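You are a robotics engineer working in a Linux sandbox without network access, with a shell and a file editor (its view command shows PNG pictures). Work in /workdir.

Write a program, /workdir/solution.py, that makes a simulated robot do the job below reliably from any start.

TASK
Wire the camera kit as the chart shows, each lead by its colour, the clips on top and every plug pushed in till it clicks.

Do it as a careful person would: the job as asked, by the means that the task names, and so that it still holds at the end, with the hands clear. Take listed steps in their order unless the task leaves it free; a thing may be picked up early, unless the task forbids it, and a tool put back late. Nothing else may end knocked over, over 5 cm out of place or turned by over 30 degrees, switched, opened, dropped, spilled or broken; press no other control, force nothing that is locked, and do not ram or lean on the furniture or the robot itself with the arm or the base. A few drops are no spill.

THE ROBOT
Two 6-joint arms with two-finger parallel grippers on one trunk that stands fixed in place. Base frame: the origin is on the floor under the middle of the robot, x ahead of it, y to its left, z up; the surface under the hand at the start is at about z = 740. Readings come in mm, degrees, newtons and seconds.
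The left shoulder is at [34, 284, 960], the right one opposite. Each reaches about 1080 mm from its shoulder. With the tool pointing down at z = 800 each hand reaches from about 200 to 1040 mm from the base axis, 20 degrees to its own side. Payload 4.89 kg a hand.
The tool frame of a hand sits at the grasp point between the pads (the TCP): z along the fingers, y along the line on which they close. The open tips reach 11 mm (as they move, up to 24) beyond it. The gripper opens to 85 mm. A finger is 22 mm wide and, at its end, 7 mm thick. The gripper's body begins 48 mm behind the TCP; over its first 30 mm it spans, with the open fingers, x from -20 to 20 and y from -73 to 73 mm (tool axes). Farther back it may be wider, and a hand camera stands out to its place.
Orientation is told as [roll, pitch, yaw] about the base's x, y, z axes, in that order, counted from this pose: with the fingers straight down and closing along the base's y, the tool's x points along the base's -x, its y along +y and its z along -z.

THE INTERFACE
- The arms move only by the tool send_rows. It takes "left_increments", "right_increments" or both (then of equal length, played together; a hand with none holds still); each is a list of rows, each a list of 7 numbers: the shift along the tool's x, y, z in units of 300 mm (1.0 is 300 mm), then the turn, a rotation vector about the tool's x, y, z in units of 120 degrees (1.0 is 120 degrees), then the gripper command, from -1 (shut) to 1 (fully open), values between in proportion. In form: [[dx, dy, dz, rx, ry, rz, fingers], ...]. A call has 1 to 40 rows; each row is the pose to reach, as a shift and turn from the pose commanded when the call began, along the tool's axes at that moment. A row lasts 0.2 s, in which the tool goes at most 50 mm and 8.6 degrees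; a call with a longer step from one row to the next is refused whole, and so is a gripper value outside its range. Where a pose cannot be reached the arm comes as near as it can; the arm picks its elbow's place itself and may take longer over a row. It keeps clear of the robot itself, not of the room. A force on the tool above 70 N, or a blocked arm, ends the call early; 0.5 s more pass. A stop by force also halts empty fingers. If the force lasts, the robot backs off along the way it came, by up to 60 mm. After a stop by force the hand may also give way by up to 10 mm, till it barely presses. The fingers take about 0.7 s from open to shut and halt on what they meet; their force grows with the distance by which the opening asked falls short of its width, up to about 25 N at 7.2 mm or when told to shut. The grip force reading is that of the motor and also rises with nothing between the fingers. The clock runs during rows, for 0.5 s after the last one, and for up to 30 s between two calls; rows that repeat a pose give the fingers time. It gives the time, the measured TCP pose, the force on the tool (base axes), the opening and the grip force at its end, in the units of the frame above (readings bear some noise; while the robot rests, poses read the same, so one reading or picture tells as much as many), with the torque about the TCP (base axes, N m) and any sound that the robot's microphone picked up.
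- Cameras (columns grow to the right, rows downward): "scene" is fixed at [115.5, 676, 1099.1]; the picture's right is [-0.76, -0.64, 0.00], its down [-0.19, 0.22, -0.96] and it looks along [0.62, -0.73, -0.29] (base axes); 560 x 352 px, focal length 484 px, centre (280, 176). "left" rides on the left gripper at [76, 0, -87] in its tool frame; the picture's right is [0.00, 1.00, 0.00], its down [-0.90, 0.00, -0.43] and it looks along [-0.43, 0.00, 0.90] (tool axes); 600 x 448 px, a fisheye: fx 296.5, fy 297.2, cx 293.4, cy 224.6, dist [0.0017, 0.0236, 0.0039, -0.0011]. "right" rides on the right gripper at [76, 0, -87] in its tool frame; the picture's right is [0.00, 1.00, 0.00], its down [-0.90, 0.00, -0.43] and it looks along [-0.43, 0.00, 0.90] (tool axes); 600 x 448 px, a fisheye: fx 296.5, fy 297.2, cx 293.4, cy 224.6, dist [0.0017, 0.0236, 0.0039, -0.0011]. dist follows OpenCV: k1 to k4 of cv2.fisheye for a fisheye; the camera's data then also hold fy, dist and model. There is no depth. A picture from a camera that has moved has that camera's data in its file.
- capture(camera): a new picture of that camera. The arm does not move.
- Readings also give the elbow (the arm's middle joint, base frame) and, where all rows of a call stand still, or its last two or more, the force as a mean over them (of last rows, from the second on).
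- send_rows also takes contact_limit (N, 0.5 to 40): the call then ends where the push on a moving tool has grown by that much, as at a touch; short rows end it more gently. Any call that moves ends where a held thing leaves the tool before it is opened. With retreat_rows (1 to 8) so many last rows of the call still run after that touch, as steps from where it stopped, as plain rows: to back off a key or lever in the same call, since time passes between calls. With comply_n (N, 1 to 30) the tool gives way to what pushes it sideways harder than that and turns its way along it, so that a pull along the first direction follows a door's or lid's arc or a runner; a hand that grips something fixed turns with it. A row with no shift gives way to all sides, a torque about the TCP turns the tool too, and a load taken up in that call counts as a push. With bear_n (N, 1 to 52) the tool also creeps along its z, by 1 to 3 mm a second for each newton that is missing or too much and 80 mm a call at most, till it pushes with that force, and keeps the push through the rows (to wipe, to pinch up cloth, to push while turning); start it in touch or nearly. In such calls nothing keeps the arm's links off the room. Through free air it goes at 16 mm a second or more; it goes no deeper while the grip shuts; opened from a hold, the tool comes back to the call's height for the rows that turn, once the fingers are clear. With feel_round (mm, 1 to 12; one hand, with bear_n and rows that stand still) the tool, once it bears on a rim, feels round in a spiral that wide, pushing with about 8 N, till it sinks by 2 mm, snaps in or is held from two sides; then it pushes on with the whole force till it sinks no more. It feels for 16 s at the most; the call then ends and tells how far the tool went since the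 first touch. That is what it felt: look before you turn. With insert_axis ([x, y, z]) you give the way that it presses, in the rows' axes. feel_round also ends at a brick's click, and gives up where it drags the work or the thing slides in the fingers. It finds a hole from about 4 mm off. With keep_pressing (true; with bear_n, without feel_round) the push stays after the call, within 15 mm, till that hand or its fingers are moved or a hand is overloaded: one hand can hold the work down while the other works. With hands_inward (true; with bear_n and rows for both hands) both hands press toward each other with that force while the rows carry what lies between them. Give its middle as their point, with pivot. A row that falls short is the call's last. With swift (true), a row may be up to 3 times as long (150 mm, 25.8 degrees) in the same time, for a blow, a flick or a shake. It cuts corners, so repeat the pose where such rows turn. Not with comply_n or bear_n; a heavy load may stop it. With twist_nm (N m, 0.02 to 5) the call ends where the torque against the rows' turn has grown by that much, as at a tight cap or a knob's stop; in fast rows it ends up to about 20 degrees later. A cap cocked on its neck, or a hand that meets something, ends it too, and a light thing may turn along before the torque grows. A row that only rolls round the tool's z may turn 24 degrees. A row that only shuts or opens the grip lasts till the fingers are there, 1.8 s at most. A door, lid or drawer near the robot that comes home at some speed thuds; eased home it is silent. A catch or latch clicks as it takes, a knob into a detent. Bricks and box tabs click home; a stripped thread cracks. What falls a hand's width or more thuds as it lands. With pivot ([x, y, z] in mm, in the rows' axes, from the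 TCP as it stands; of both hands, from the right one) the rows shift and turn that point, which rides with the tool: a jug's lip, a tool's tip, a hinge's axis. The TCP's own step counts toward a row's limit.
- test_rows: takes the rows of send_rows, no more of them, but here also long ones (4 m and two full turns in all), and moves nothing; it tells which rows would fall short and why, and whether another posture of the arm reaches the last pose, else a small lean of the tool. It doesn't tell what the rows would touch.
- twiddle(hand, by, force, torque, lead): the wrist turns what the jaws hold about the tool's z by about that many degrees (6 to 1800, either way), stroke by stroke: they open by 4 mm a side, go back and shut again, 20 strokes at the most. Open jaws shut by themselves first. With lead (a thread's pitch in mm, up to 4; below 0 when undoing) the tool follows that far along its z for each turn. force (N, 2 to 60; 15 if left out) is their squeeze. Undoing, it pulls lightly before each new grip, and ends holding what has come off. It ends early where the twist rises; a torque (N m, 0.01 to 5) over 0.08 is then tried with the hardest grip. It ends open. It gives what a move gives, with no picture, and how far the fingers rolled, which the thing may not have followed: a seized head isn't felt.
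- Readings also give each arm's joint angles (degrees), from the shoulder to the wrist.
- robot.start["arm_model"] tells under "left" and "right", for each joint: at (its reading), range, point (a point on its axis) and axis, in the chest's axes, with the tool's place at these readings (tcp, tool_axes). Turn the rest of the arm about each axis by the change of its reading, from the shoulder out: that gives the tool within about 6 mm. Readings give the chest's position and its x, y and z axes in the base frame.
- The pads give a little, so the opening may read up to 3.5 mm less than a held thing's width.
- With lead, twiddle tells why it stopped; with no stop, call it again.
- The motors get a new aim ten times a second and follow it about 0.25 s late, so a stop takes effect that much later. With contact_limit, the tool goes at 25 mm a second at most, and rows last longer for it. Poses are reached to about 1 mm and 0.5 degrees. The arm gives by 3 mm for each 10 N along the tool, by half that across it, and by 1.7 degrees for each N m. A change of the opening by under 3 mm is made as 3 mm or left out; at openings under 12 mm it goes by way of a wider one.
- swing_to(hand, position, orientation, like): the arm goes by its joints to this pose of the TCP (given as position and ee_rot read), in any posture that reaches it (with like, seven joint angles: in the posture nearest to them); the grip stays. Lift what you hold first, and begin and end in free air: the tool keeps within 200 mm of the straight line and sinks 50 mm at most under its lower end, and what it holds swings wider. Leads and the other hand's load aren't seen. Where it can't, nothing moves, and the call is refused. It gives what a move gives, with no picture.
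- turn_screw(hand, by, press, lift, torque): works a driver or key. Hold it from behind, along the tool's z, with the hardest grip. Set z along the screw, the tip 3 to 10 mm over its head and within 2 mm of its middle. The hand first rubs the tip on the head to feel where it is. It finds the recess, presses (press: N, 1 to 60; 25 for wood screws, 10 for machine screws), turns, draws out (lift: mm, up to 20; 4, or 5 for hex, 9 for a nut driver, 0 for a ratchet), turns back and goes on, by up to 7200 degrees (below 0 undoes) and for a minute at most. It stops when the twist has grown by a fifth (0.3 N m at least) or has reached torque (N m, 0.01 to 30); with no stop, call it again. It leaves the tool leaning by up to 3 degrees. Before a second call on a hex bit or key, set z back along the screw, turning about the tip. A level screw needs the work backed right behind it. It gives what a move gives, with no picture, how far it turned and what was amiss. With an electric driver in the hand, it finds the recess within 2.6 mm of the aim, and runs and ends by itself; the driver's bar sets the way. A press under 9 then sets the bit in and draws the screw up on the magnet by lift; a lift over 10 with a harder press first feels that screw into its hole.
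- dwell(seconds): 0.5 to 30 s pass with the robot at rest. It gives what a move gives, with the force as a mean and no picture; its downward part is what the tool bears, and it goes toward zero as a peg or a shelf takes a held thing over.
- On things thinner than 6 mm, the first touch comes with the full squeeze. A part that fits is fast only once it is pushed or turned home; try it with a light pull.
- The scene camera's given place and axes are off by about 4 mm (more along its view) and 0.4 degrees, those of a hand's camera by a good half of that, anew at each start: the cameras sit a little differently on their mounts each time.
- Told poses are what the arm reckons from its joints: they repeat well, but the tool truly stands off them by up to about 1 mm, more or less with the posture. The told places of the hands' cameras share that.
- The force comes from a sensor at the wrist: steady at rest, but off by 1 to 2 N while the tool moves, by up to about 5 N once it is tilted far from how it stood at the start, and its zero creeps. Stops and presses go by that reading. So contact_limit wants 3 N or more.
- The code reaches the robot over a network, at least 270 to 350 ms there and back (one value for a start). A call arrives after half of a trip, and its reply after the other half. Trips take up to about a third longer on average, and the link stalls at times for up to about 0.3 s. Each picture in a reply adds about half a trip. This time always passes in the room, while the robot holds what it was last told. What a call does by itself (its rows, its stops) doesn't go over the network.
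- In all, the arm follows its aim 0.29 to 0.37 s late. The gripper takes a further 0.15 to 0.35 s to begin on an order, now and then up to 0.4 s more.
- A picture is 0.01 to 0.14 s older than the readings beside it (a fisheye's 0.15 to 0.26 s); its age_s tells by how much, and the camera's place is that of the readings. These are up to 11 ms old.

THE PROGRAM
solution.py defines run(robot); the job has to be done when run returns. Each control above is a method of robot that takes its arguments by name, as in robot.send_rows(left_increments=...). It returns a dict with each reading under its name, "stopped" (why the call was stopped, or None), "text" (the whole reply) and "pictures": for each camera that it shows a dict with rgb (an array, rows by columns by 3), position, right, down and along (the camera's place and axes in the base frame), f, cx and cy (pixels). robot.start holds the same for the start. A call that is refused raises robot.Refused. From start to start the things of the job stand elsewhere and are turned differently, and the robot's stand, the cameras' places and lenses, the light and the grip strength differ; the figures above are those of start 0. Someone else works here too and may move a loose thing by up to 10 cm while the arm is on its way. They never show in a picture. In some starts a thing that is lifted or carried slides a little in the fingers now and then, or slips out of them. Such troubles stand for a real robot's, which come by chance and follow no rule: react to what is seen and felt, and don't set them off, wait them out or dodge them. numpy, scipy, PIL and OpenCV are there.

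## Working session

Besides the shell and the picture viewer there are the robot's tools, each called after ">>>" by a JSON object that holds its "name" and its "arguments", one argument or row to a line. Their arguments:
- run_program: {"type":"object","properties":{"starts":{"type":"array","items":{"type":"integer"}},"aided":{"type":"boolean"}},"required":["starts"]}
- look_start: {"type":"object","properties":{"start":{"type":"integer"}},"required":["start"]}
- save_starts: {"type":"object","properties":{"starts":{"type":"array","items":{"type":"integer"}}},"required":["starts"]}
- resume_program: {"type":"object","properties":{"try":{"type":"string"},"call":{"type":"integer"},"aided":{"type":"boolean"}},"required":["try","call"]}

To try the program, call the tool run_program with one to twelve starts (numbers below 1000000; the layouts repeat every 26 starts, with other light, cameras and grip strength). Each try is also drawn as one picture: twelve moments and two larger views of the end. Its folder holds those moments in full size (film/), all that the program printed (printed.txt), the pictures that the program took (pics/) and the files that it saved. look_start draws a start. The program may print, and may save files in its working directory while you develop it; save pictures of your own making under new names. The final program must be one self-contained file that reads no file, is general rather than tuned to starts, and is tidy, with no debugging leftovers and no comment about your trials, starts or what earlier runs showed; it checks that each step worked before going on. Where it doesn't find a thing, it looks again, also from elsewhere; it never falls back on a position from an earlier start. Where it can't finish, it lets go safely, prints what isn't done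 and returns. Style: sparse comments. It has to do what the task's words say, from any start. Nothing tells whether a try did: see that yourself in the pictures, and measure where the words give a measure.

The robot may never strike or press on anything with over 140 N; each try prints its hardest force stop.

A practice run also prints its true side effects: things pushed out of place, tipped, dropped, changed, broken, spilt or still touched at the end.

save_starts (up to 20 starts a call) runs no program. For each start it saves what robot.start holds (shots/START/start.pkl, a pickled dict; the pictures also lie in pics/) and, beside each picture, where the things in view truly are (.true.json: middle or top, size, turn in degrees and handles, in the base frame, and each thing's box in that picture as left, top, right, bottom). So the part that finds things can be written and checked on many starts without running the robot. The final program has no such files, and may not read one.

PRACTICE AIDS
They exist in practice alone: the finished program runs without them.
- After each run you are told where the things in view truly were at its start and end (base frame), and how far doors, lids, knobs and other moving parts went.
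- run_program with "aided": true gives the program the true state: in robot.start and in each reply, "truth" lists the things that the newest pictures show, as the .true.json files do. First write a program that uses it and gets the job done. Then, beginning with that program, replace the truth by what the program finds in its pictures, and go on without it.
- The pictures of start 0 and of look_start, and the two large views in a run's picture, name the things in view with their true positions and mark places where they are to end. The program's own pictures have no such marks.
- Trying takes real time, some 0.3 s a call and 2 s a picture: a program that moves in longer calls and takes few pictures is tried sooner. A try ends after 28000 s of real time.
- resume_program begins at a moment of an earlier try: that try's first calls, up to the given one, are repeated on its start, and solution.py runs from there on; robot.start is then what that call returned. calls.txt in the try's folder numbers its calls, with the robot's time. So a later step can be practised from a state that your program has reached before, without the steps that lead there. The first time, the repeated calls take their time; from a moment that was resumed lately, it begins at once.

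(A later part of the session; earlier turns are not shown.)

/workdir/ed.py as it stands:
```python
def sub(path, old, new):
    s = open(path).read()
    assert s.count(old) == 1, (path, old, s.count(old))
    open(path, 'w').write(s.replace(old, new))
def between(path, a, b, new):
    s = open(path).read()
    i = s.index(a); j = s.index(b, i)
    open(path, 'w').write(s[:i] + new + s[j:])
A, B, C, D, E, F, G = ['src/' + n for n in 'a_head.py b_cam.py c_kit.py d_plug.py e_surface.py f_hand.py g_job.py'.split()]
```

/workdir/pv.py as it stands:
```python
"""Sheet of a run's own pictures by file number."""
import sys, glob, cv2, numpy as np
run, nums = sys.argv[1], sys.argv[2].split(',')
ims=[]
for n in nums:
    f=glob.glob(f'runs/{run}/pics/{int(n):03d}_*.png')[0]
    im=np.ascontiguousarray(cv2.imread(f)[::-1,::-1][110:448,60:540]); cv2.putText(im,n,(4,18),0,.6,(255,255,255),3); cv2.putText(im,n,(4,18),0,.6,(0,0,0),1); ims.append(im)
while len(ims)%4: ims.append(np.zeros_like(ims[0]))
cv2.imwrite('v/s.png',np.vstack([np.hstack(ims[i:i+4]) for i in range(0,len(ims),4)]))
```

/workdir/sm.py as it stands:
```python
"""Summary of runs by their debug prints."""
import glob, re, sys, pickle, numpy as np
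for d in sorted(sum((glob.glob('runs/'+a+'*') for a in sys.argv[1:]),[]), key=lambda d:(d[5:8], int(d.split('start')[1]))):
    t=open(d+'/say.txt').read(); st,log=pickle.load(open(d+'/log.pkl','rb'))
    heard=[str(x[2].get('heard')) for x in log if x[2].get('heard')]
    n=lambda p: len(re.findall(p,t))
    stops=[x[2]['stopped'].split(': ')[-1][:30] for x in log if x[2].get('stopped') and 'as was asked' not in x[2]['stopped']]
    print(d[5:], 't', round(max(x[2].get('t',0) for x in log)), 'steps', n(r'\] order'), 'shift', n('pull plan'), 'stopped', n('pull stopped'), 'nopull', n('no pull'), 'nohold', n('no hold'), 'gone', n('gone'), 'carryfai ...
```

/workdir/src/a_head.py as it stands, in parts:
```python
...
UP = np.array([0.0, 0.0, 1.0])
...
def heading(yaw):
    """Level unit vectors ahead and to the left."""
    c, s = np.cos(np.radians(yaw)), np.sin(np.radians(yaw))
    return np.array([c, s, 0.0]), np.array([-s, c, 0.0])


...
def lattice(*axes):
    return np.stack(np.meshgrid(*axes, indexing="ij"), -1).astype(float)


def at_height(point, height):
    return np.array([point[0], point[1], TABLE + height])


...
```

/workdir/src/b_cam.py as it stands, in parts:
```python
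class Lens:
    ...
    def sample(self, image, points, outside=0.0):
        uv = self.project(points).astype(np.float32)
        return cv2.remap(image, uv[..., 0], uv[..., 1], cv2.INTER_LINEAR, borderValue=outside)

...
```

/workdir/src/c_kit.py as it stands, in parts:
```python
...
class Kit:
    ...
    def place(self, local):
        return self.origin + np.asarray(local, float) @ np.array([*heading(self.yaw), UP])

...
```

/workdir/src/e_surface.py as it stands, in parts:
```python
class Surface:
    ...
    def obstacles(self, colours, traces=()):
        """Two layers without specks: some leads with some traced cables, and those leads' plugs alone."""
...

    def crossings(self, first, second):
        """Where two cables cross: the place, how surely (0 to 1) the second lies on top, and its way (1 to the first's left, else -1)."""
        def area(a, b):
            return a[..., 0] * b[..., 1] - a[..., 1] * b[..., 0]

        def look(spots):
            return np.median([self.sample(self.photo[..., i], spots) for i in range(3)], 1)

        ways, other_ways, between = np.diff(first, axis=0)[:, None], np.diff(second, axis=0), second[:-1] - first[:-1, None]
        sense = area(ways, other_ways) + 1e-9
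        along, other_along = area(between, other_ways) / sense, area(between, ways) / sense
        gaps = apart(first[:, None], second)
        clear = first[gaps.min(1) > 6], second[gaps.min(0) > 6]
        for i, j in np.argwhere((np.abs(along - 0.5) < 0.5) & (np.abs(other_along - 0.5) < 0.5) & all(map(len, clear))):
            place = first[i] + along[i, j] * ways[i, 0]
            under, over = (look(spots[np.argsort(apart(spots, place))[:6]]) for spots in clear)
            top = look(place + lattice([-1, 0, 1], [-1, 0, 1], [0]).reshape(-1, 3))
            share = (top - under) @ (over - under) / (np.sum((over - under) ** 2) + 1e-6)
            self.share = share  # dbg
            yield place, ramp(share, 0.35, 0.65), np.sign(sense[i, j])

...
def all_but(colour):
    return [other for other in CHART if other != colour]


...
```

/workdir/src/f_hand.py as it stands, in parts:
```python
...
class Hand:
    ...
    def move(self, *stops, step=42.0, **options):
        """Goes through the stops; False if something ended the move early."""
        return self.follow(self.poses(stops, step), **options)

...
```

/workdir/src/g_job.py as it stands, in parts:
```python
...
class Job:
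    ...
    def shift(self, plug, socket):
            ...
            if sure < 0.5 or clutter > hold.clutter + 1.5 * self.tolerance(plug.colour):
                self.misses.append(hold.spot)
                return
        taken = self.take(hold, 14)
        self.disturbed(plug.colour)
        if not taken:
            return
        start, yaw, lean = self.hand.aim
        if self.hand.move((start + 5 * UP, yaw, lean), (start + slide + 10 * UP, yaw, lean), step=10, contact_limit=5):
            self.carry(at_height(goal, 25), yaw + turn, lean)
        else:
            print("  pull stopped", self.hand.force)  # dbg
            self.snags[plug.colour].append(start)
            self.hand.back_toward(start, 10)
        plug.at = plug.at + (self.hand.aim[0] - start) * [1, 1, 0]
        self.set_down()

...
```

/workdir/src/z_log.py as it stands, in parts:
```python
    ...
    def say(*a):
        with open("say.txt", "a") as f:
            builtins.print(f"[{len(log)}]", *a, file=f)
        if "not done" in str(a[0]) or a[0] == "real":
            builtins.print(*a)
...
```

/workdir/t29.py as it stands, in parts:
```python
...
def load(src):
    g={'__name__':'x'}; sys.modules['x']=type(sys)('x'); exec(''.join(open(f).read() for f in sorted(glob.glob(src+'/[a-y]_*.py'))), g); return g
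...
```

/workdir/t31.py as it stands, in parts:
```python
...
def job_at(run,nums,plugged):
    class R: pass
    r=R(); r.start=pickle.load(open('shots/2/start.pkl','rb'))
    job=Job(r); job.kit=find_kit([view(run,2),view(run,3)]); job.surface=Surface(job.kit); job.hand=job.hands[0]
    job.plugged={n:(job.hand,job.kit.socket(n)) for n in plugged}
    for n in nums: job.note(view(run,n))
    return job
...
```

>>> {"name": "run_program", "arguments": {
  "starts": [197,198,206,207,210,223,224,231]
}}

```text
start 197: the program ran to its end; ended at 660 s after 306 calls; force stops 0; side effects: none; picture: runs/038_start197/film.png
truly, at the start (base frame, mm): red lead middle [534.0, 100.0, 744.0]; red plug middle [624.0, 220.0, 747.0], turned -57.0 degrees; red plug middle [668.0, 105.0, 747.0], turned -60.0 degrees; yellow lead middle [577.0, 261.0, 743.0]; yellow plug middle [662.0, 367.0, 746.0], turned -70.0 degrees; yellow plug middle [728.0, 254.0, 746.0], turned -66.0 degrees; green lead middle [598.0, 110.0, 745.0]; green plug middle [742.0, 132.0, 746.0], turned -102.0 degrees; green plug middle [701.0, 18.0, 747.0], turned -106.0 degrees; blue lead middle [654.0, 66.0, 743.0]; blue plug middle [798.0, 61.0, 746.0], turned -119.0 degrees; blue plug middle [734.0, -51.0, 746.0], turned -114.0 degrees; black lead middle [708.0, -314.0, 743.0]; black plug middle [825.0, -234.0, 746.0], turned -83.0 degrees; black plug middle [841.0, -361.0, 746.0], turned -83.0 degrees
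truly, at the end (base frame, mm): red lead middle [711.0, 281.0, 755.0]; red plug middle [818.0, 440.0, 766.0], turned -90.0 degrees; red plug middle [818.0, 145.0, 766.0], turned -90.0 degrees; yellow lead middle [708.0, 257.0, 751.0]; yellow plug middle [819.0, 335.0, 766.0], turned -90.0 degrees; yellow plug middle [818.0, 116.0, 766.0], turned -90.0 degrees; green lead middle [703.0, 174.0, 752.0]; green plug middle [818.0, 230.0, 766.0], turned -90.0 degrees; green plug middle [819.0, 58.0, 766.0], turned -90.0 degrees; blue lead middle [692.0, -43.0, 750.0]; blue plug middle [818.0, 27.0, 766.0], turned -90.0 degrees; blue plug middle [819.0, -105.0, 766.0], turned -90.0 degrees; black lead middle [707.0, -149.0, 751.0]; black plug middle [817.0, -8.0, 766.0], turned -90.0 degrees; black plug middle [817.0, -292.0, 766.0], turned -90.0 degrees
real 1323 in calls 1225 pictures 46 111

start 198: the program ran to its end; ended at 685 s after 298 calls; force stops 0; side effects: none; picture: runs/038_start198/film.png
truly, at the start (base frame, mm): red lead middle [541.0, 53.0, 743.0]; red plug middle [683.0, 50.0, 746.0], turned -117.0 degrees; red plug middle [626.0, -63.0, 746.0], turned -117.0 degrees; yellow lead middle [617.0, 212.0, 743.0]; yellow plug middle [727.0, 304.0, 746.0], turned -76.0 degrees; yellow plug middle [757.0, 179.0, 746.0], turned -76.0 degrees; green lead middle [610.0, 32.0, 744.0]; green plug middle [740.0, 60.0, 746.0], turned -112.0 degrees; green plug middle [720.0, -80.0, 746.0], turned -111.0 degrees; blue lead middle [650.0, -189.0, 743.0]; blue plug middle [793.0, -202.0, 746.0], turned -122.0 degrees; blue plug middle [726.0, -311.0, 746.0], turned -122.0 degrees; black lead middle [573.0, -478.0, 743.0]; black plug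 middle [666.0, -372.0, 746.0], turned -68.0 degrees; black plug middle [714.0, -491.0, 746.0], turned -68.0 degrees
truly, at the end (base frame, mm): red lead middle [711.0, 130.0, 753.0]; red plug middle [818.0, 290.0, 766.0], turned -90.0 degrees; red plug middle [818.0, -5.0, 766.0], turned -91.0 degrees; yellow lead middle [708.0, 103.0, 754.0]; yellow plug middle [819.0, 185.0, 766.0], turned -90.0 degrees; yellow plug middle [819.0, -34.0, 766.0], turned -90.0 degrees; green lead middle [710.0, 40.0, 752.0]; green plug middle [819.0, 80.0, 766.0], turned -90.0 degrees; green plug middle [819.0, -92.0, 766.0], turned -90.0 degrees; blue lead middle [692.0, -185.0, 750.0]; blue plug middle [818.0, -123.0, 765.0], turned -90.0 degrees; blue plug middle [819.0, -255.0, 766.0], turned -90.0 degrees; black lead middle [707.0, -300.0, 751.0]; black plug middle [817.0, -158.0, 765.0], turned -90.0 degrees; black plug middle [817.0, -442.0, 766.0], turned -90.0 degrees
real 1309 in calls 1212 pictures 46 108

start 206: the program ran to its end; ended at 635 s after 282 calls; force stops 0; side effects: none; picture: runs/038_start206/film.png
truly, at the start (base frame, mm): red lead middle [636.0, 14.0, 743.0]; red plug middle [779.0, 41.0, 746.0], turned -104.0 degrees; red plug middle [737.0, -91.0, 746.0], turned -110.0 degrees; yellow lead middle [657.0, 149.0, 743.0]; yellow plug middle [771.0, 235.0, 746.0], turned -79.0 degrees; yellow plug middle [796.0, 110.0, 746.0], turned -79.0 degrees; green lead middle [621.0, -128.0, 744.0]; green plug middle [709.0, -6.0, 747.0], turned -61.0 degrees; green plug middle [766.0, -141.0, 746.0], turned -68.0 degrees; blue lead middle [583.0, -197.0, 744.0]; blue plug middle [723.0, -187.0, 747.0], turned -116.0 degrees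; blue plug middle [677.0, -310.0, 746.0], turned -111.0 degrees; black lead middle [551.0, -449.0, 743.0]; black plug middle [664.0, -363.0, 746.0], turned -79.0 degrees; black plug middle [687.0, -489.0, 746.0], turned -79.0 degrees
truly, at the end (base frame, mm): red lead middle [711.0, 132.0, 755.0]; red plug middle [819.0, 290.0, 766.0], turned -90.0 degrees; red plug middle [818.0, -5.0, 766.0], turned -90.0 degrees; yellow lead middle [701.0, 97.0, 752.0]; yellow plug middle [819.0, 185.0, 766.0], turned -90.0 degrees; yellow plug middle [819.0, -34.0, 766.0], turned -90.0 degrees; green lead middle [693.0, -3.0, 750.0]; green plug middle [819.0, 80.0, 766.0], turned -90.0 degrees; green plug middle [819.0, -92.0, 766.0], turned -90.0 degrees; blue lead middle [692.0, -185.0, 750.0]; blue plug middle [818.0, -123.0, 766.0], turned -90.0 degrees; blue plug middle [818.0, -255.0, 766.0], turned -90.0 degrees; black lead middle [707.0, -300.0, 752.0]; black plug middle [817.0, -158.0, 766.0], turned -90.0 degrees; black plug middle [817.0, -442.0, 766.0], turned -90.0 degrees
real 1127 in calls 1047 pictures 40 92

start 207: the program ran to its end; ended at 642 s after 292 calls; force stops 0; side effects: none; picture: runs/038_start207/film.png
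truly, at the start (base frame, mm): red lead middle [615.0, 193.0, 743.0]; red plug middle [745.0, 253.0, 746.0], turned -92.0 degrees; red plug middle [741.0, 125.0, 746.0], turned -92.0 degrees; yellow lead middle [537.0, 331.0, 743.0]; yellow plug middle [684.0, 336.0, 746.0], turned -115.0 degrees; yellow plug middle [621.0, 215.0, 747.0], turned -116.0 degrees; green lead middle [703.0, -60.0, 743.0]; green plug middle [802.0, 36.0, 746.0], turned -78.0 degrees; green plug middle [829.0, -89.0, 746.0], turned -78.0 degrees; blue lead middle [528.0, -61.0, 743.0]; blue plug middle [651.0, 13.0, 746.0], turned -85.0 degrees; blue plug middle [661.0, -114.0, 746.0], turned -85.0 degrees; black lead middle [562.0, -291.0, 743.0]; black plug middle [702.0, -271.0, 746.0], turned -109.0 degrees; black plug middle [661.0, -392.0, 746.0], turned -109.0 degrees
truly, at the end (base frame, mm): red lead middle [709.0, 241.0, 752.0]; red plug middle [818.0, 390.0, 766.0], turned -90.0 degrees; red plug middle [819.0, 95.0, 766.0], turned -90.0 degrees; yellow lead middle [697.0, 178.0, 751.0]; yellow plug middle [819.0, 285.0, 766.0], turned -90.0 degrees; yellow plug middle [818.0, 66.0, 766.0], turned -90.0 degrees; green lead middle [706.0, 76.0, 752.0]; green plug middle [819.0, 180.0, 766.0], turned -90.0 degrees; green plug middle [818.0, 8.0, 766.0], turned -90.0 degrees; blue lead middle [692.0, -91.0, 750.0]; blue plug middle [819.0, -23.0, 766.0], turned -90.0 degrees; blue plug middle [819.0, -155.0, 766.0], turned -90.0 degrees; black lead middle [707.0, -200.0, 751.0]; black plug middle [817.0, -58.0, 766.0], turned -90.0 degrees; black plug middle [817.0, -342.0, 766.0], turned -90.0 degrees
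real 1176 in calls 1095 pictures 40 90

start 210: the program ran to its end; ended at 715 s after 322 calls; force stops 0; side effects: none; picture: runs/038_start210/film.png
truly, at the start (base frame, mm): red lead middle [528.0, 233.0, 744.0]; red plug middle [671.0, 234.0, 746.0], turned -116.0 degrees; red plug middle [615.0, 119.0, 747.0], turned -116.0 degrees; yellow lead middle [582.0, 363.0, 743.0]; yellow plug middle [714.0, 419.0, 746.0], turned -94.0 degrees; yellow plug middle [705.0, 291.0, 746.0], turned -94.0 degrees; green lead middle [595.0, 157.0, 743.0]; green plug middle [737.0, 176.0, 746.0], turned -109.0 degrees; green plug middle [696.0, 55.0, 746.0], turned -109.0 degrees; blue lead middle [479.0, -130.0, 743.0]; blue plug middle [547.0, -4.0, 746.0], turned -55.0 degrees; blue plug middle [620.0, -109.0, 746.0], turned -56.0 degrees; black lead middle [462.0, -235.0, 744.0]; black plug middle [591.0, -177.0, 747.0], turned -90.0 degrees; black plug middle [586.0, -306.0, 746.0], turned -96.0 degrees
truly, at the end (base frame, mm): red lead middle [660.0, 235.0, 755.0]; red plug middle [769.0, 390.0, 766.0], turned -90.0 degrees; red plug middle [768.0, 95.0, 766.0], turned -90.0 degrees; yellow lead middle [652.0, 196.0, 753.0]; yellow plug middle [768.0, 285.0, 766.0], turned -90.0 degrees; yellow plug middle [769.0, 66.0, 766.0], turned -90.0 degrees; green lead middle [643.0, 98.0, 750.0]; green plug middle [768.0, 180.0, 766.0], turned -90.0 degrees; green plug middle [769.0, 8.0, 766.0], turned -90.0 degrees; blue lead middle [641.0, -85.0, 751.0]; blue plug middle [768.0, -23.0, 766.0], turned -90.0 degrees; blue plug middle [769.0, -155.0, 766.0], turned -90.0 degrees; black lead middle [657.0, -201.0, 750.0]; black plug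 middle [767.0, -58.0, 766.0], turned -90.0 degrees; black plug middle [767.0, -342.0, 766.0], turned -90.0 degrees
real 1293 in calls 1193 pictures 52 120

start 223: the program ran to its end; ended at 667 s after 298 calls; force stops 0; side effects: none; picture: runs/038_start223/film.png
truly, at the start (base frame, mm): red lead middle [534.0, 100.0, 744.0]; red plug middle [624.0, 220.0, 747.0], turned -57.0 degrees; red plug middle [668.0, 105.0, 747.0], turned -60.0 degrees; yellow lead middle [577.0, 261.0, 743.0]; yellow plug middle [662.0, 367.0, 746.0], turned -70.0 degrees; yellow plug middle [728.0, 254.0, 746.0], turned -66.0 degrees; green lead middle [598.0, 110.0, 745.0]; green plug middle [742.0, 132.0, 746.0], turned -102.0 degrees; green plug middle [701.0, 18.0, 747.0], turned -106.0 degrees; blue lead middle [654.0, 66.0, 743.0]; blue plug middle [798.0, 61.0, 746.0], turned -119.0 degrees; blue plug middle [734.0, -51.0, 746.0], turned -114.0 degrees; black lead middle [708.0, -314.0, 743.0]; black plug middle [825.0, -234.0, 746.0], turned -83.0 degrees; black plug middle [841.0, -361.0, 746.0], turned -83.0 degrees
truly, at the end (base frame, mm): red lead middle [711.0, 281.0, 754.0]; red plug middle [818.0, 440.0, 766.0], turned -90.0 degrees; red plug middle [818.0, 145.0, 766.0], turned -90.0 degrees; yellow lead middle [708.0, 257.0, 751.0]; yellow plug middle [818.0, 335.0, 766.0], turned -90.0 degrees; yellow plug middle [818.0, 116.0, 766.0], turned -90.0 degrees; green lead middle [706.0, 179.0, 752.0]; green plug middle [818.0, 230.0, 765.0], turned -90.0 degrees; green plug middle [819.0, 58.0, 766.0], turned -90.0 degrees; blue lead middle [692.0, -43.0, 750.0]; blue plug middle [818.0, 27.0, 766.0], turned -90.0 degrees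; blue plug middle [818.0, -105.0, 766.0], turned -90.0 degrees; black lead middle [707.0, -149.0, 752.0]; black plug middle [817.0, -8.0, 766.0], turned -90.0 degrees; black plug middle [817.0, -292.0, 766.0], turned -90.0 degrees
real 1312 in calls 1230 pictures 44 108

start 224: the program ran to its end; ended at 625 s after 271 calls; force stops 0; side effects: none; picture: runs/038_start224/film.png
truly, at the start (base frame, mm): red lead middle [541.0, 53.0, 743.0]; red plug middle [683.0, 50.0, 746.0], turned -117.0 degrees; red plug middle [626.0, -63.0, 746.0], turned -117.0 degrees; yellow lead middle [617.0, 212.0, 743.0]; yellow plug middle [727.0, 304.0, 746.0], turned -76.0 degrees; yellow plug middle [757.0, 179.0, 746.0], turned -76.0 degrees; green lead middle [610.0, 32.0, 744.0]; green plug middle [740.0, 60.0, 746.0], turned -112.0 degrees; green plug middle [720.0, -80.0, 746.0], turned -111.0 degrees; blue lead middle [650.0, -189.0, 743.0]; blue plug middle [793.0, -202.0, 746.0], turned -122.0 degrees; blue plug middle [726.0, -311.0, 746.0], turned -122.0 degrees; black lead middle [573.0, -478.0, 743.0]; black plug middle [666.0, -372.0, 746.0], turned -68.0 degrees; black plug middle [714.0, -491.0, 746.0], turned -68.0 degrees
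truly, at the end (base frame, mm): red lead middle [712.0, 128.0, 753.0]; red plug middle [819.0, 290.0, 766.0], turned -90.0 degrees; red plug middle [818.0, -4.0, 766.0], turned -91.0 degrees; yellow lead middle [704.0, 102.0, 755.0]; yellow plug middle [819.0, 185.0, 766.0], turned -90.0 degrees; yellow plug middle [819.0, -34.0, 766.0], turned -90.0 degrees; green lead middle [710.0, 42.0, 753.0]; green plug middle [819.0, 80.0, 766.0], turned -90.0 degrees; green plug middle [819.0, -92.0, 766.0], turned -90.0 degrees; blue lead middle [692.0, -185.0, 750.0]; blue plug middle [819.0, -123.0, 766.0], turned -90.0 degrees; blue plug middle [819.0, -255.0, 766.0], turned -90.0 degrees; black lead middle [707.0, -300.0, 752.0]; black plug middle [817.0, -158.0, 766.0], turned -90.0 degrees
real 1128 in calls 1055 pictures 37 85

start 231: the program ran to its end; ended at 686 s after 292 calls; force stops 0; side effects: none; picture: runs/038_start231/film.png
truly, at the start (base frame, mm): red lead middle [653.0, 58.0, 744.0]; red plug middle [763.0, 148.0, 746.0], turned -78.0 degrees; red plug middle [793.0, 23.0, 746.0], turned -77.0 degrees; yellow lead middle [776.0, 495.0, 743.0]; yellow plug middle [919.0, 480.0, 746.0], turned -123.0 degrees; yellow plug middle [850.0, 372.0, 746.0], turned -123.0 degrees; green lead middle [674.0, 40.0, 743.0]; green plug middle [826.0, 75.0, 746.0], turned -101.0 degrees; green plug middle [772.0, -48.0, 746.0], turned -95.0 degrees; blue lead middle [550.0, -60.0, 745.0]; blue plug middle [674.0, 14.0, 748.0], turned -84.0 degrees; blue plug middle [681.0, -119.0, 746.0], turned -88.0 degrees; black lead middle [575.0, -260.0, 743.0]; black plug middle [683.0, -169.0, 746.0], turned -77.0 degrees; black plug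 middle [713.0, -293.0, 746.0], turned -77.0 degrees
truly, at the end (base frame, mm): red lead middle [763.0, 228.0, 753.0]; red plug middle [869.0, 390.0, 766.0], turned -90.0 degrees; red plug middle [869.0, 95.0, 766.0], turned -90.0 degrees; yellow lead middle [747.0, 177.0, 750.0]; yellow plug middle [869.0, 285.0, 766.0], turned -90.0 degrees; yellow plug middle [868.0, 66.0, 766.0], turned -90.0 degrees; green lead middle [763.0, 143.0, 750.0]; green plug middle [869.0, 180.0, 766.0], turned -90.0 degrees; green plug middle [869.0, 8.0, 766.0], turned -90.0 degrees; blue lead middle [741.0, -89.0, 750.0]; blue plug middle [869.0, -23.0, 766.0], turned -90.0 degrees; blue plug middle [869.0, -155.0, 766.0], turned -90.0 degrees; black lead middle [757.0, -200.0, 752.0]; black plug middle [867.0, -58.0, 766.0], turned -90.0 degrees; black plug middle [867.0, -342.0, 766.0], turned -90.0 degrees
real 1309 in calls 1225 pictures 41 97
```

```bash
cd /workdir; cp old/final_v11.py solution.py; python3 sm.py 038 | cut -c1-200; python3 - <<'EOF'
import glob,pickle,numpy as np,re
for d in ['runs/037_start197','runs/038_start197','runs/038_start223','runs/035_start119']:
    L=[l.split() for l in open(d+'/calls.txt')]
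    t=np.array([0]+[float(l[1]) for l in L]); dt=np.diff(t)
    print(d, len(L)); print(' '.join(f'{x:.1f}' for x in dt[-84:]))
print()
rows=[]
for d in sorted(glob.glob('runs/03[458]_*')):
    st,log=pickle.load(open(d+'/log.pkl','rb'))
    for i,(n,kw,r,_) in enumerate(log):
        if n!='send_rows': continue
        for s in ('left','right'):
            if s+'_increments' in kw:
                f=np.array(r[s+'_force']); lim=kw.get('contact_limit')
                rows.append((np.linalg.norm(f),d[5:],i+1,lim,f.tolist(),r[s+'_position'],r[s+'_gripper_width']))
rows.sort(key=lambda r:-r[0])
print('limited'); [print(r) for r in [r for r in rows if r[3]][:6]]
print('limit<20'); [print(r) for r in [r for r in rows if r[3] and r[3]<20][:6]]
print('free'); [print(r) for r in [r for r in rows if not r[3]][:10]]
EOF
```

```text
038_start197 t 659 steps 13 shift 3 stopped 0 nopull 0 nohold 1 gone 0 carryfail 0 looks 10 first 10 retry 0 tilt 0 press 10 heard {'snap': 10}  
038_start198 t 684 steps 15 shift 1 stopped 0 nopull 3 nohold 1 gone 0 carryfail 1 looks 10 first 10 retry 0 tilt 0 press 10 heard {'snap': 10}  
038_start206 t 635 steps 11 shift 1 stopped 0 nopull 0 nohold 0 gone 0 carryfail 0 looks 11 first 10 retry 0 tilt 0 press 10 heard {'snap': 10}  
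038_start207 t 641 steps 12 shift 2 stopped 0 nopull 0 nohold 0 gone 0 carryfail 0 looks 11 first 10 retry 0 tilt 0 press 10 heard {'snap': 10}  
038_start210 t 715 steps 17 shift 3 stopped 0 nopull 4 nohold 2 gone 0 carryfail 0 looks 10 first 10 retry 0 tilt 1 press 10 heard {'snap': 10}  
038_start223 t 667 steps 12 shift 2 stopped 0 nopull 0 nohold 0 gone 0 carryfail 0 looks 10 first 10 retry 0 tilt 0 press 10 heard {'snap': 10}  
038_start224 t 625 steps 11 shift 0 stopped 0 nopull 0 nohold 0 gone 0 carryfail 1 looks 10 first 10 retry 0 tilt 0 press 10 heard {'snap': 10} {'the held thing left the tool; '} 
038_start231 t 686 steps 12 shift 2 stopped 0 nopull 0 nohold 0 gone 0 carryfail 0 looks 10 first 10 retry 0 tilt 0 press 10 heard {'snap': 10}  
runs/037_start197 316
1.3 1.4 2.4 1.7 2.0 1.7 2.0 1.5 1.3 1.3 2.5 1.7 2.1 1.7 2.1 1.5 1.3 1.3 4.0 4.5 1.7 2.1 1.7 2.0 1.5 1.4 1.3 1.7 1.7 2.1 1.5 2.2 1.5 1.3 1.3 1.1 1.9 2.1 1.5 2.2 1.5 1.3 1.3 1.4 1.7 2.1 1.5 2.0 1.7 1.3 1.4 1.9 1.9 2.2 1.7 2.0 1.5 2.2 1.3 1.7 1.7 1.9 1.7 2.2 1.5 1.3 1.3 2.4 2.5 2.1 1.7 2.0 1.6 1.3 1.3 1.5 1.7 1.9 1.8 2.0 1.9 1.3 1.4 2.7
runs/038_start197 306
1.3 1.4 1.1 1.7 2.1 1.7 2.0 1.5 1.3 1.3 2.4 1.7 2.1 1.7 2.0 1.5 1.3 1.3 4.0 4.5 1.7 2.1 1.8 1.9 1.5 1.3 1.4 1.7 1.7 1.9 1.5 2.1 1.9 1.3 1.3 2.0 2.5 2.2 1.5 2.0 1.5 1.3 1.3 1.4 1.7 1.9 1.7 2.0 1.5 1.3 1.3 1.1 1.7 2.2 1.7 1.9 1.5 1.3 1.3 1.7 1.7 2.1 1.5 1.9 1.5 1.4 1.3 2.3 2.6 1.9 1.7 1.9 1.5 1.3 1.3 1.5 1.8 2.1 1.7 2.1 2.1 1.3 1.3 2.9
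runs/038_start223 298
1.3 1.4 1.2 1.9 2.0 1.8 2.6 2.0 1.4 1.3 2.4 1.8 2.0 1.6 3.2 1.8 1.4 1.5 4.2 4.8 1.8 2.0 1.8 1.9 1.7 1.4 1.4 1.8 1.8 2.2 1.9 2.0 2.3 1.4 1.3 1.2 1.8 2.0 1.8 2.0 1.6 1.3 1.5 1.3 1.9 2.1 1.6 2.1 1.7 1.4 1.4 1.2 1.8 2.0 1.8 2.1 1.6 1.5 1.4 1.6 1.9 1.9 1.9 2.0 1.6 1.4 1.4 1.7 1.9 2.0 1.7 2.0 1.6 1.4 1.4 1.8 1.8 2.0 1.8 2.0 1.6 1.4 1.5 2.8
runs/035_start119 350
1.3 1.3 1.1 1.7 2.2 1.5 1.9 2.1 1.3 1.3 2.3 1.7 1.9 1.7 2.0 1.5 1.3 1.4 4.0 5.4 2.5 1.9 1.7 1.9 1.5 1.3 1.3 1.7 1.8 2.1 1.5 1.9 1.5 1.3 1.3 1.1 2.0 2.1 1.8 1.9 1.5 1.3 1.3 1.3 1.7 2.1 1.5 2.0 1.9 1.3 1.3 1.1 1.7 2.1 1.7 2.0 1.9 1.3 1.3 1.5 1.7 1.9 1.7 2.0 1.5 1.3 1.3 1.5 1.7 2.1 1.7 1.9 1.5 1.4 1.3 1.5 1.7 2.1 1.5 1.9 1.5 1.3 1.3 2.7

limited
(np.float64(31.59651879558886), '034_start136', 208, 24, [-30.7, -6.8, 3.1], [762.1, 42.2, 785.3], 12.8)
(np.float64(30.847041997572475), '038_start206', 180, 24, [-30.8, -0.1, 1.7], [811.8, -441.8, 784.7], 12.8)
(np.float64(29.538449519228323), '034_start141', 157, 24, [-29.0, 0.4, 5.6], [863.6, -205.1, 786.3], 13.9)
(np.float64(28.726468630863767), '034_start148', 155, 24, [-28.6, -1.4, 2.3], [812.6, -442.0, 784.6], 12.8)
(np.float64(28.552583070538468), '034_start139', 56, 24, [-28.0, 4.1, 3.8], [863.7, 194.7, 787.2], 14.1)
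(np.float64(28.46225570821821), '034_start139', 39, 24, [-28.0, 3.9, 3.3], [863.1, 165.6, 787.2], 14.1)
limit<20
(np.float64(9.637945839233586), '034_start148', 154, 10, [-9.6, 0.8, -0.3], [805.1, -442.2, 785.3], 12.8)
(np.float64(9.615092303249096), '038_start210', 123, 10, [-9.6, 0.2, 0.5], [756.5, -342.1, 785.1], 12.8)
(np.float64(9.192388155425117), '035_start125', 53, 10, [-9.1, -1.2, 0.5], [857.2, -158.0, 785.5], 12.8)
(np.float64(9.09945053286186), '038_start206', 179, 10, [-8.6, -1.0, -2.8], [805.1, -442.0, 784.7], 12.8)
(np.float64(9.082400563727631), '034_start139', 140, 10, [-8.9, -1.8, -0.2], [857.5, -54.9, 790.6], 14.1)
(np.float64(8.978307190111062), '038_start210', 140, 10, [-8.8, -1.4, 1.1], [755.3, -57.8, 785.1], 12.8)
free
(np.float64(16.538742394752994), '038_start206', 181, None, [-16.4, 0.4, -2.1], [811.7, -441.8, 784.4], 12.8)
(np.float64(16.304907236779975), '034_start136', 209, None, [-16.0, -2.9, 1.2], [761.9, 42.0, 785.0], 12.8)
(np.float64(16.063934760823702), '034_start148', 156, None, [-16.0, 0.6, -1.3], [812.4, -442.1, 784.4], 12.8)
(np.float64(15.85212919452778), '035_start123', 90, None, [-15.6, 0.3, 2.8], [809.7, 115.5, 787.5], 14.0)
(np.float64(15.444740205001832), '035_start125', 124, None, [-15.3, 1.1, 1.8], [862.4, 289.9, 787.2], 14.1)
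(np.float64(15.329709716755891), '035_start120', 102, None, [-15.0, 2.6, 1.8], [812.1, -33.9, 786.3], 13.9)
(np.float64(15.279397893896213), '035_start117', 57, None, [-14.9, 2.8, 1.9], [812.3, 7.5, 786.1], 13.9)
(np.float64(15.21512405470294), '035_start123', 126, None, [-14.9, 3.0, 0.7], [813.0, 144.5, 787.2], 14.0)
(np.float64(15.187494855966207), '034_start141', 158, None, [-14.9, 1.7, 2.4], [863.4, -205.1, 786.1], 13.9)
(np.float64(14.859676981684359), '038_start207', 55, None, [-14.6, 2.7, -0.6], [811.4, 7.7, 785.7], 14.0)
```

```bash
cd /workdir; python3 pv.py 037_start197 79,82,96,99,118,138,146,156,179,181,221,223; python3 - <<'EOF'
import cv2
im=cv2.imread('/workdir/v/s.png'); cv2.imwrite('/workdir/v/s.png',cv2.resize(im,None,fx=0.85,fy=0.85,interpolation=cv2.INTER_AREA))
EOF
```

```text
(no output)
```

View /workdir/v/s.png

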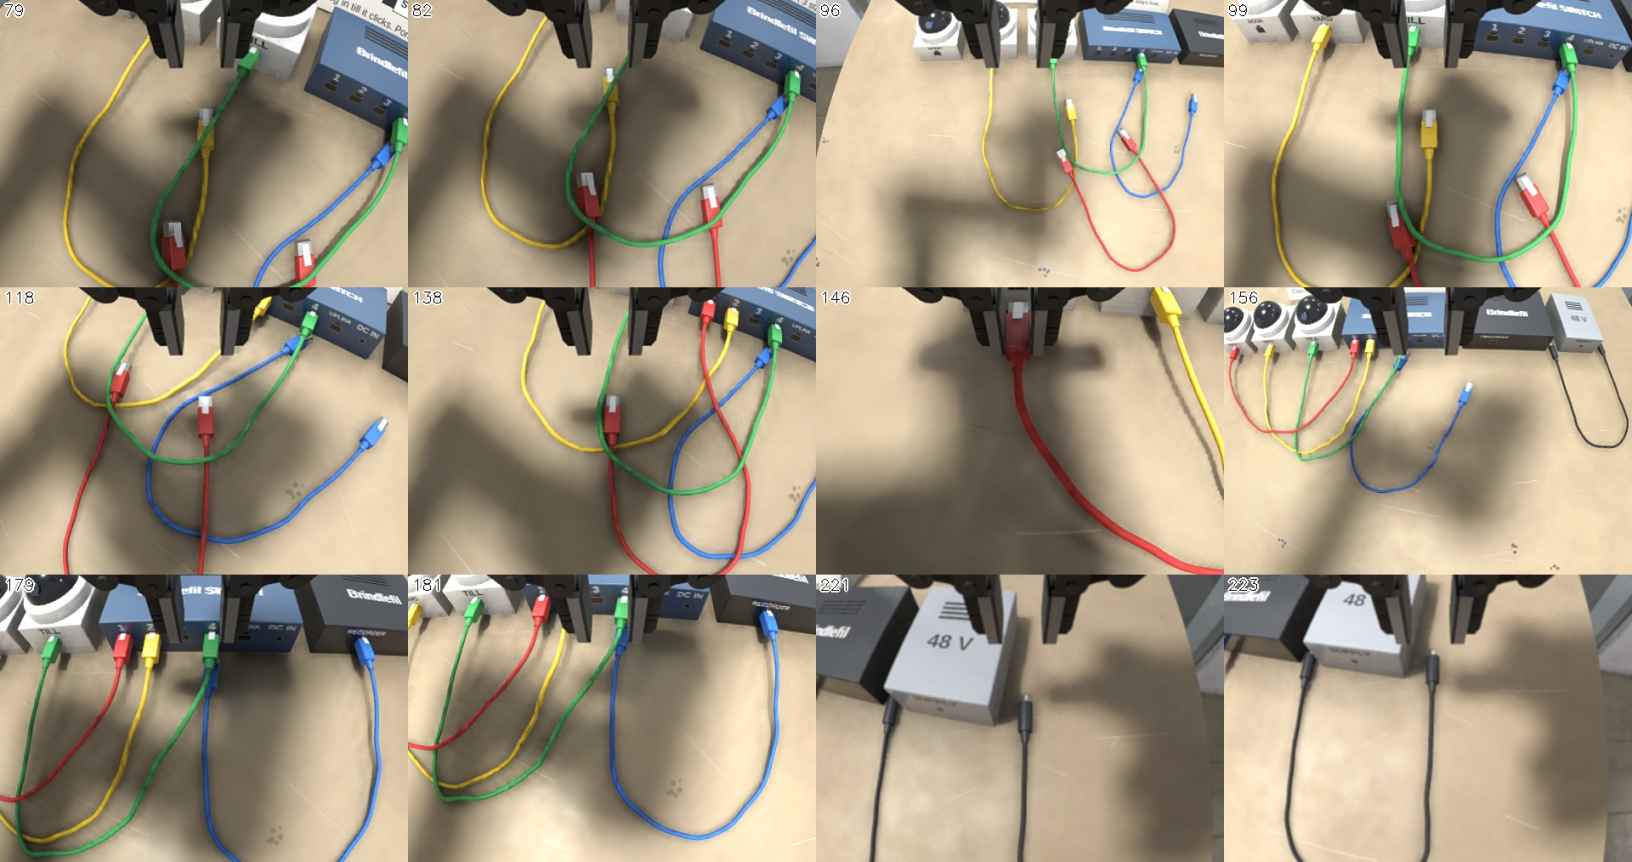

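```bash
cd /workdir; cat > probe.py <<'EOF'
def run(robot):
    r = robot.start
    print(r.get("stopped"), "|", {k: r[k] for k in r if k.startswith("left_") and "joint" not in k and "elbow" not in k})
EOF
cp probe.py solution.py; sed -n 110,119p runs/037_start197/calls.txt
```

```text
110 242.1 s capture
111 247.5 s send_rows
112 247.8 s capture
113 251.3 s send_rows
114 253.0 s send_rows
115 254.9 s send_rows
116 263.3 s send_rows
117 277.2 s send_rows
118 277.5 s capture
119 279.3 s send_rows
```

>>> {"name": "resume_program", "arguments": {
  "try": "037_start197",
  "call": 116
}}

```text
start 197: the program ran to its end; ended at 264 s after 0 calls; force stops 1, the hardest at 70 N; side effects: ck red lead a is still touched; picture: runs/039_start197/film.png
truly, at the start (base frame, mm): red lead middle [534.0, 100.0, 744.0]; red plug middle [624.0, 220.0, 747.0], turned -57.0 degrees; red plug middle [668.0, 105.0, 747.0], turned -60.0 degrees; yellow lead middle [577.0, 261.0, 743.0]; yellow plug middle [662.0, 367.0, 746.0], turned -70.0 degrees; yellow plug middle [728.0, 254.0, 746.0], turned -66.0 degrees; green lead middle [598.0, 110.0, 745.0]; green plug middle [742.0, 132.0, 746.0], turned -102.0 degrees; green plug middle [701.0, 18.0, 747.0], turned -106.0 degrees; blue lead middle [654.0, 66.0, 743.0]; blue plug middle [798.0, 61.0, 746.0], turned -119.0 degrees; blue plug middle [734.0, -51.0, 746.0], turned -114.0 degrees; black lead middle [708.0, -314.0, 743.0]; black plug middle [825.0, -234.0, 746.0], turned -83.0 degrees; black plug middle [841.0, -361.0, 746.0], turned -83.0 degrees
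truly, at the end (base frame, mm): red lead middle [643.0, 166.0, 786.0]; red plug middle [686.0, 259.0, 878.0], turned -74.0 degrees; red plug middle [819.0, 145.0, 766.0], turned -90.0 degrees; yellow lead middle [697.0, 226.0, 751.0]; yellow plug middle [819.0, 335.0, 766.0], turned -90.0 degrees; yellow plug middle [818.0, 116.0, 766.0], turned -90.0 degrees; green lead middle [722.0, 192.0, 819.0]; green plug middle [818.0, 230.0, 767.0], turned -90.0 degrees; green plug middle [818.0, 60.0, 767.0], turned -98.0 degrees; blue lead middle [654.0, 66.0, 743.0]; blue plug middle [798.0, 61.0, 746.0], turned -119.0 degrees; blue plug middle [734.0, -51.0, 746.0], turned -114.0 degrees; black lead middle [708.0, -314.0, 743.0]; black plug middle [825.0, -234.0, 746.0], turned -83.0 degrees; black plug middle [841.0, -361.0, 746.0], turned -83.0 degrees; wiring chart middle [1075.0, 145.0, 873.0], turned -91.0 degrees
stopped in row 9 (left hand): the force on the tool changed by as much as was asked; the commanded pose now lies on the row's line, as far along as the tool got | {'left_position': [679.3, 257.0, 901.9], 'left_ee_rot': [-0.4, -5.1, 16.0], 'left_force': [2.5, -2.0, -2.4], 'left_wrist_torque': [-0.08, -0.03, 0.05], 'left_gripper_width': 14.0, 'left_gripper_force': 40.6}
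```

```bash
cd /workdir; cp old/final_v11.py solution.py
```

```text
(no output)
```

```bash
cd /workdir; cp probe.py solution.py
```

```text
(no output)
```

>>> {"name": "resume_program", "arguments": {
  "try": "037_start197",
  "call": 69
}}

```text
start 197: the program ran to its end; ended at 157 s after 0 calls; force stops 1, the hardest at 70 N; side effects: ck red lead a is still touched; ck yellow lead is still touched; picture: runs/040_start197/film.png
truly, at the start (base frame, mm): red lead middle [534.0, 100.0, 744.0]; red plug middle [624.0, 220.0, 747.0], turned -57.0 degrees; red plug middle [668.0, 105.0, 747.0], turned -60.0 degrees; yellow lead middle [577.0, 261.0, 743.0]; yellow plug middle [662.0, 367.0, 746.0], turned -70.0 degrees; yellow plug middle [728.0, 254.0, 746.0], turned -66.0 degrees; green lead middle [598.0, 110.0, 745.0]; green plug middle [742.0, 132.0, 746.0], turned -102.0 degrees; green plug middle [701.0, 18.0, 747.0], turned -106.0 degrees; blue lead middle [654.0, 66.0, 743.0]; blue plug middle [798.0, 61.0, 746.0], turned -119.0 degrees; blue plug middle [734.0, -51.0, 746.0], turned -114.0 degrees; black lead middle [708.0, -314.0, 743.0]; black plug middle [825.0, -234.0, 746.0], turned -83.0 degrees; black plug middle [841.0, -361.0, 746.0], turned -83.0 degrees
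truly, at the end (base frame, mm): red lead middle [535.0, 104.0, 745.0]; red plug middle [637.0, 202.0, 747.0], turned -74.0 degrees; red plug middle [668.0, 105.0, 746.0], turned -58.0 degrees; yellow lead middle [645.0, 273.0, 749.0]; yellow plug middle [819.0, 335.0, 766.0], turned -90.0 degrees; yellow plug middle [706.0, 216.0, 755.0], turned -67.0 degrees; green lead middle [693.0, 148.0, 758.0]; green plug middle [819.0, 230.0, 766.0], turned -90.0 degrees; green plug middle [818.0, 58.0, 766.0], turned -90.0 degrees; blue lead middle [654.0, 66.0, 743.0]; blue plug middle [798.0, 61.0, 746.0], turned -119.0 degrees; blue plug middle [734.0, -51.0, 746.0], turned -114.0 degrees; black lead middle [708.0, -314.0, 743.0]; black plug middle [825.0, -234.0, 746.0], turned -83.0 degrees; black plug middle [841.0, -361.0, 746.0], turned -83.0 degrees; wiring chart middle [1075.0, 145.0, 873.0], turned -91.0 degrees
stopped in row 6 (left hand): the force on the tool passed its limit at 70 N (the readings are from after the stop); the commanded pose is now the measured one | {'left_position': [663.1, 197.7, 776.8], 'left_ee_rot': [-0.2, 0.4, 24.5], 'left_force': [0.9, -0.4, 3.6], 'left_wrist_torque': [-0.07, 0.08, -0.01], 'left_gripper_width': 3.5, 'left_gripper_force': 40.6}
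```

```bash
cd /workdir; cp old/final_v11.py solution.py
```

```text
(no output)
```

```bash
cd /workdir; ls runs/040_start197/pics runs/040_start197/film; python3 - <<'EOF'
import cv2,glob,numpy as np
a=cv2.imread('runs/037_start197/pics/082_left.png')[::-1,::-1]
fs=sorted(glob.glob('runs/040_start197/pics/*left.png')); b=cv2.imread(fs[-1])[::-1,::-1] if fs else a*0
f=cv2.imread('runs/040_start197/film.png')[600:]
top=np.hstack([a,b]); top=cv2.resize(top,(1280,int(448*1280/1200)))
cv2.imwrite('v/s.png',np.vstack([top,f]))
EOF
```

```text
runs/040_start197/film:
00_0s.png
01_19s.png
02_34s.png
03_45s.png
04_58s.png
05_72s.png
06_89s.png
07_102s.png
08_121s.png
09_128s.png
10_145s.png
11_157s.pngls: cannot access 'runs/040_start197/pics': No such file or directory
```

View /workdir/v/s.png

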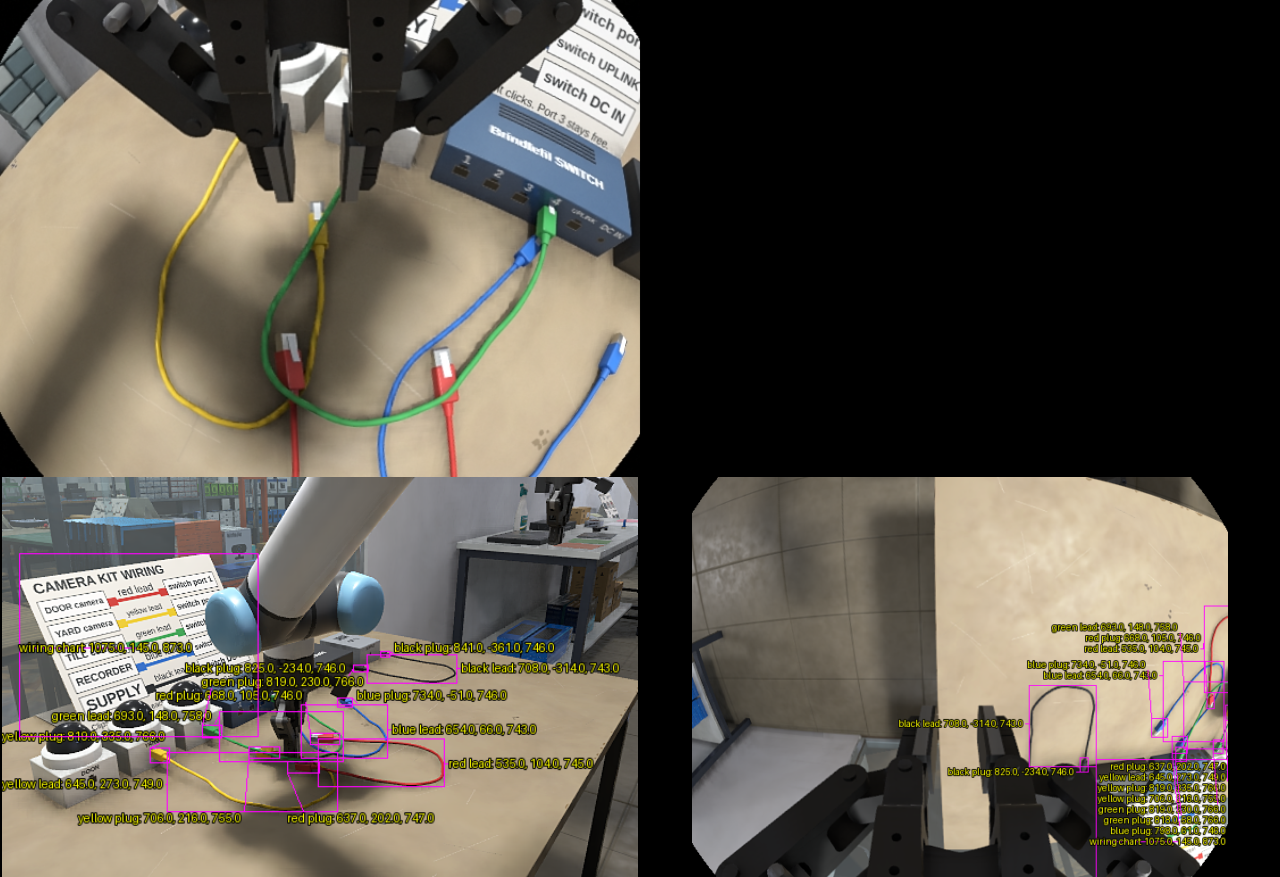

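```bash
cd /workdir; cat > /tmp/e3.py <<'EOF'
from ed import *
sub(E, '''    def crossings(self, first, second):
''', '''    def plug_on_the_way(self, obstacles, start, slide):
        """Whether fingertips that slide from a place would run into a plug."""
        grid = lattice(np.arange(11, np.linalg.norm(slide) + 26), np.arange(-22, 23))
        yaw = np.degrees(np.arctan2(slide[1], slide[0]))
        return self.sample(obstacles[1], start + grid @ np.array(heading(yaw))).sum() > 15

    def crossings(self, first, second):
''')
sub(G, '''        if self.hand.move((start + 5 * UP, yaw, lean), (start + slide + 10 * UP, yaw, lean), step=10, contact_limit=5):
''', '''        barred = self.surface.plug_on_the_way(self.surface.obstacles(all_but(plug.colour)), start, slide)
        first, last = (22, 22) if barred else (5, 10)
        print("  slide", round(np.linalg.norm(slide)), "barred", barred)  # dbg
        if self.hand.move((start + first * UP, yaw, lean), (start + slide + last * UP, yaw, lean), step=10, contact_limit=5):
''')
EOF
PYTHONPATH=. python3 /tmp/e3.py; cat > t32.py <<'EOF'
"""Offline: which past slides would count as barred."""
import re
from t31 import *
job=job_at('037_start197',[77,79,82],['TILL','port 4','YARD'])
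start=at_height([663.1+45*np.cos(np.radians(24.5)),197.7+45*np.sin(np.radians(24.5))],6); slide=-45*heading(24.5)[0]
print('197', job.surface.plug_on_the_way(job.surface.obstacles(all_but('yellow')),start,slide))
for d in sorted(glob.glob('runs/03[458]_*')):
    t=open(d+'/say.txt').read()
    ms=list(re.finditer(r'\[(\d+)\]   pull plan (\w+) \[\s*(\S+)\s+(\S+)\] (\S+) .*back (\S+)',t))
    if not ms: continue
    st,log=pickle.load(open(d+'/log.pkl','rb'))
    files=[int(f.split('/')[-1][:3]) for f in sorted(glob.glob(d+'/pics/*.png')) if '/000_' not in f]
    calls=[i+1 for i,x in enumerate(log) if x[0]=='capture']
    out=[]
    for m in ms:
        c=int(m[1]); back=float(m[6])
        if back<=0: continue
        nums=[f for f,k in zip(files,calls) if k<=c+3][-3:]
        job=job_at(d[5:],nums,[]); yaw=float(m[5])
        start=job.kit.place([float(m[3]),float(m[4]),6]); slide=-min(45,2*back)*heading(yaw)[0]
        out.append((c,m[2],back,bool(job.surface.plug_on_the_way(job.surface.obstacles(all_but(m[2])),start,slide))))
    print(d[5:],out,flush=True)
EOF
timeout 560 python3 t32.py
```

```text
197 True
034_start116 [(64, 'green', 14.0, False), (78, 'green', 55.0, False)]
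034_start130 [(67, 'green', 45.0, False)]
034_start131 [(107, 'yellow', 35.0, False)]
034_start136 [(119, 'green', 7.0, False), (152, 'green', 14.0, False)]
034_start138 [(64, 'yellow', 85.0, False), (91, 'yellow', 85.0, False)]
034_start147 [(156, 'red', 7.0, False)]
034_start152 [(122, 'green', 35.0, False)]
034_start154 [(103, 'yellow', 35.0, False)]
035_start117 [(73, 'green', 100.0, False), (176, 'yellow', 14.0, False)]
035_start119 [(62, 'yellow', 35.0, True), (112, 'red', 55.0, False), (164, 'blue', 95.0, False), (222, 'black', 35.0, False)]
035_start124 []
035_start127 [(82, 'green', 55.0, False), (136, 'yellow', 14.0, False), (178, 'red', 100.0, False), (194, 'red', 75.0, False)]
035_start129 [(64, 'green', 35.0, False), (117, 'blue', 35.0, False)]
035_start135 [(101, 'yellow', 14.0, False)]
038_start197 [(140, 'blue', 45.0, False), (178, 'black', 35.0, False)]
038_start198 [(121, 'yellow', 45.0, False)]
038_start206 [(101, 'yellow', 35.0, False)]
038_start207 [(29, 'green', 35.0, False)]
038_start210 [(183, 'yellow', 95.0, False), (196, 'yellow', 105.0, False), (209, 'yellow', 85.0, False)]
038_start223 [(130, 'blue', 45.0, False), (168, 'black', 35.0, False)]
038_start231 [(80, 'green', 55.0, False), (134, 'yellow', 7.0, False)]
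```

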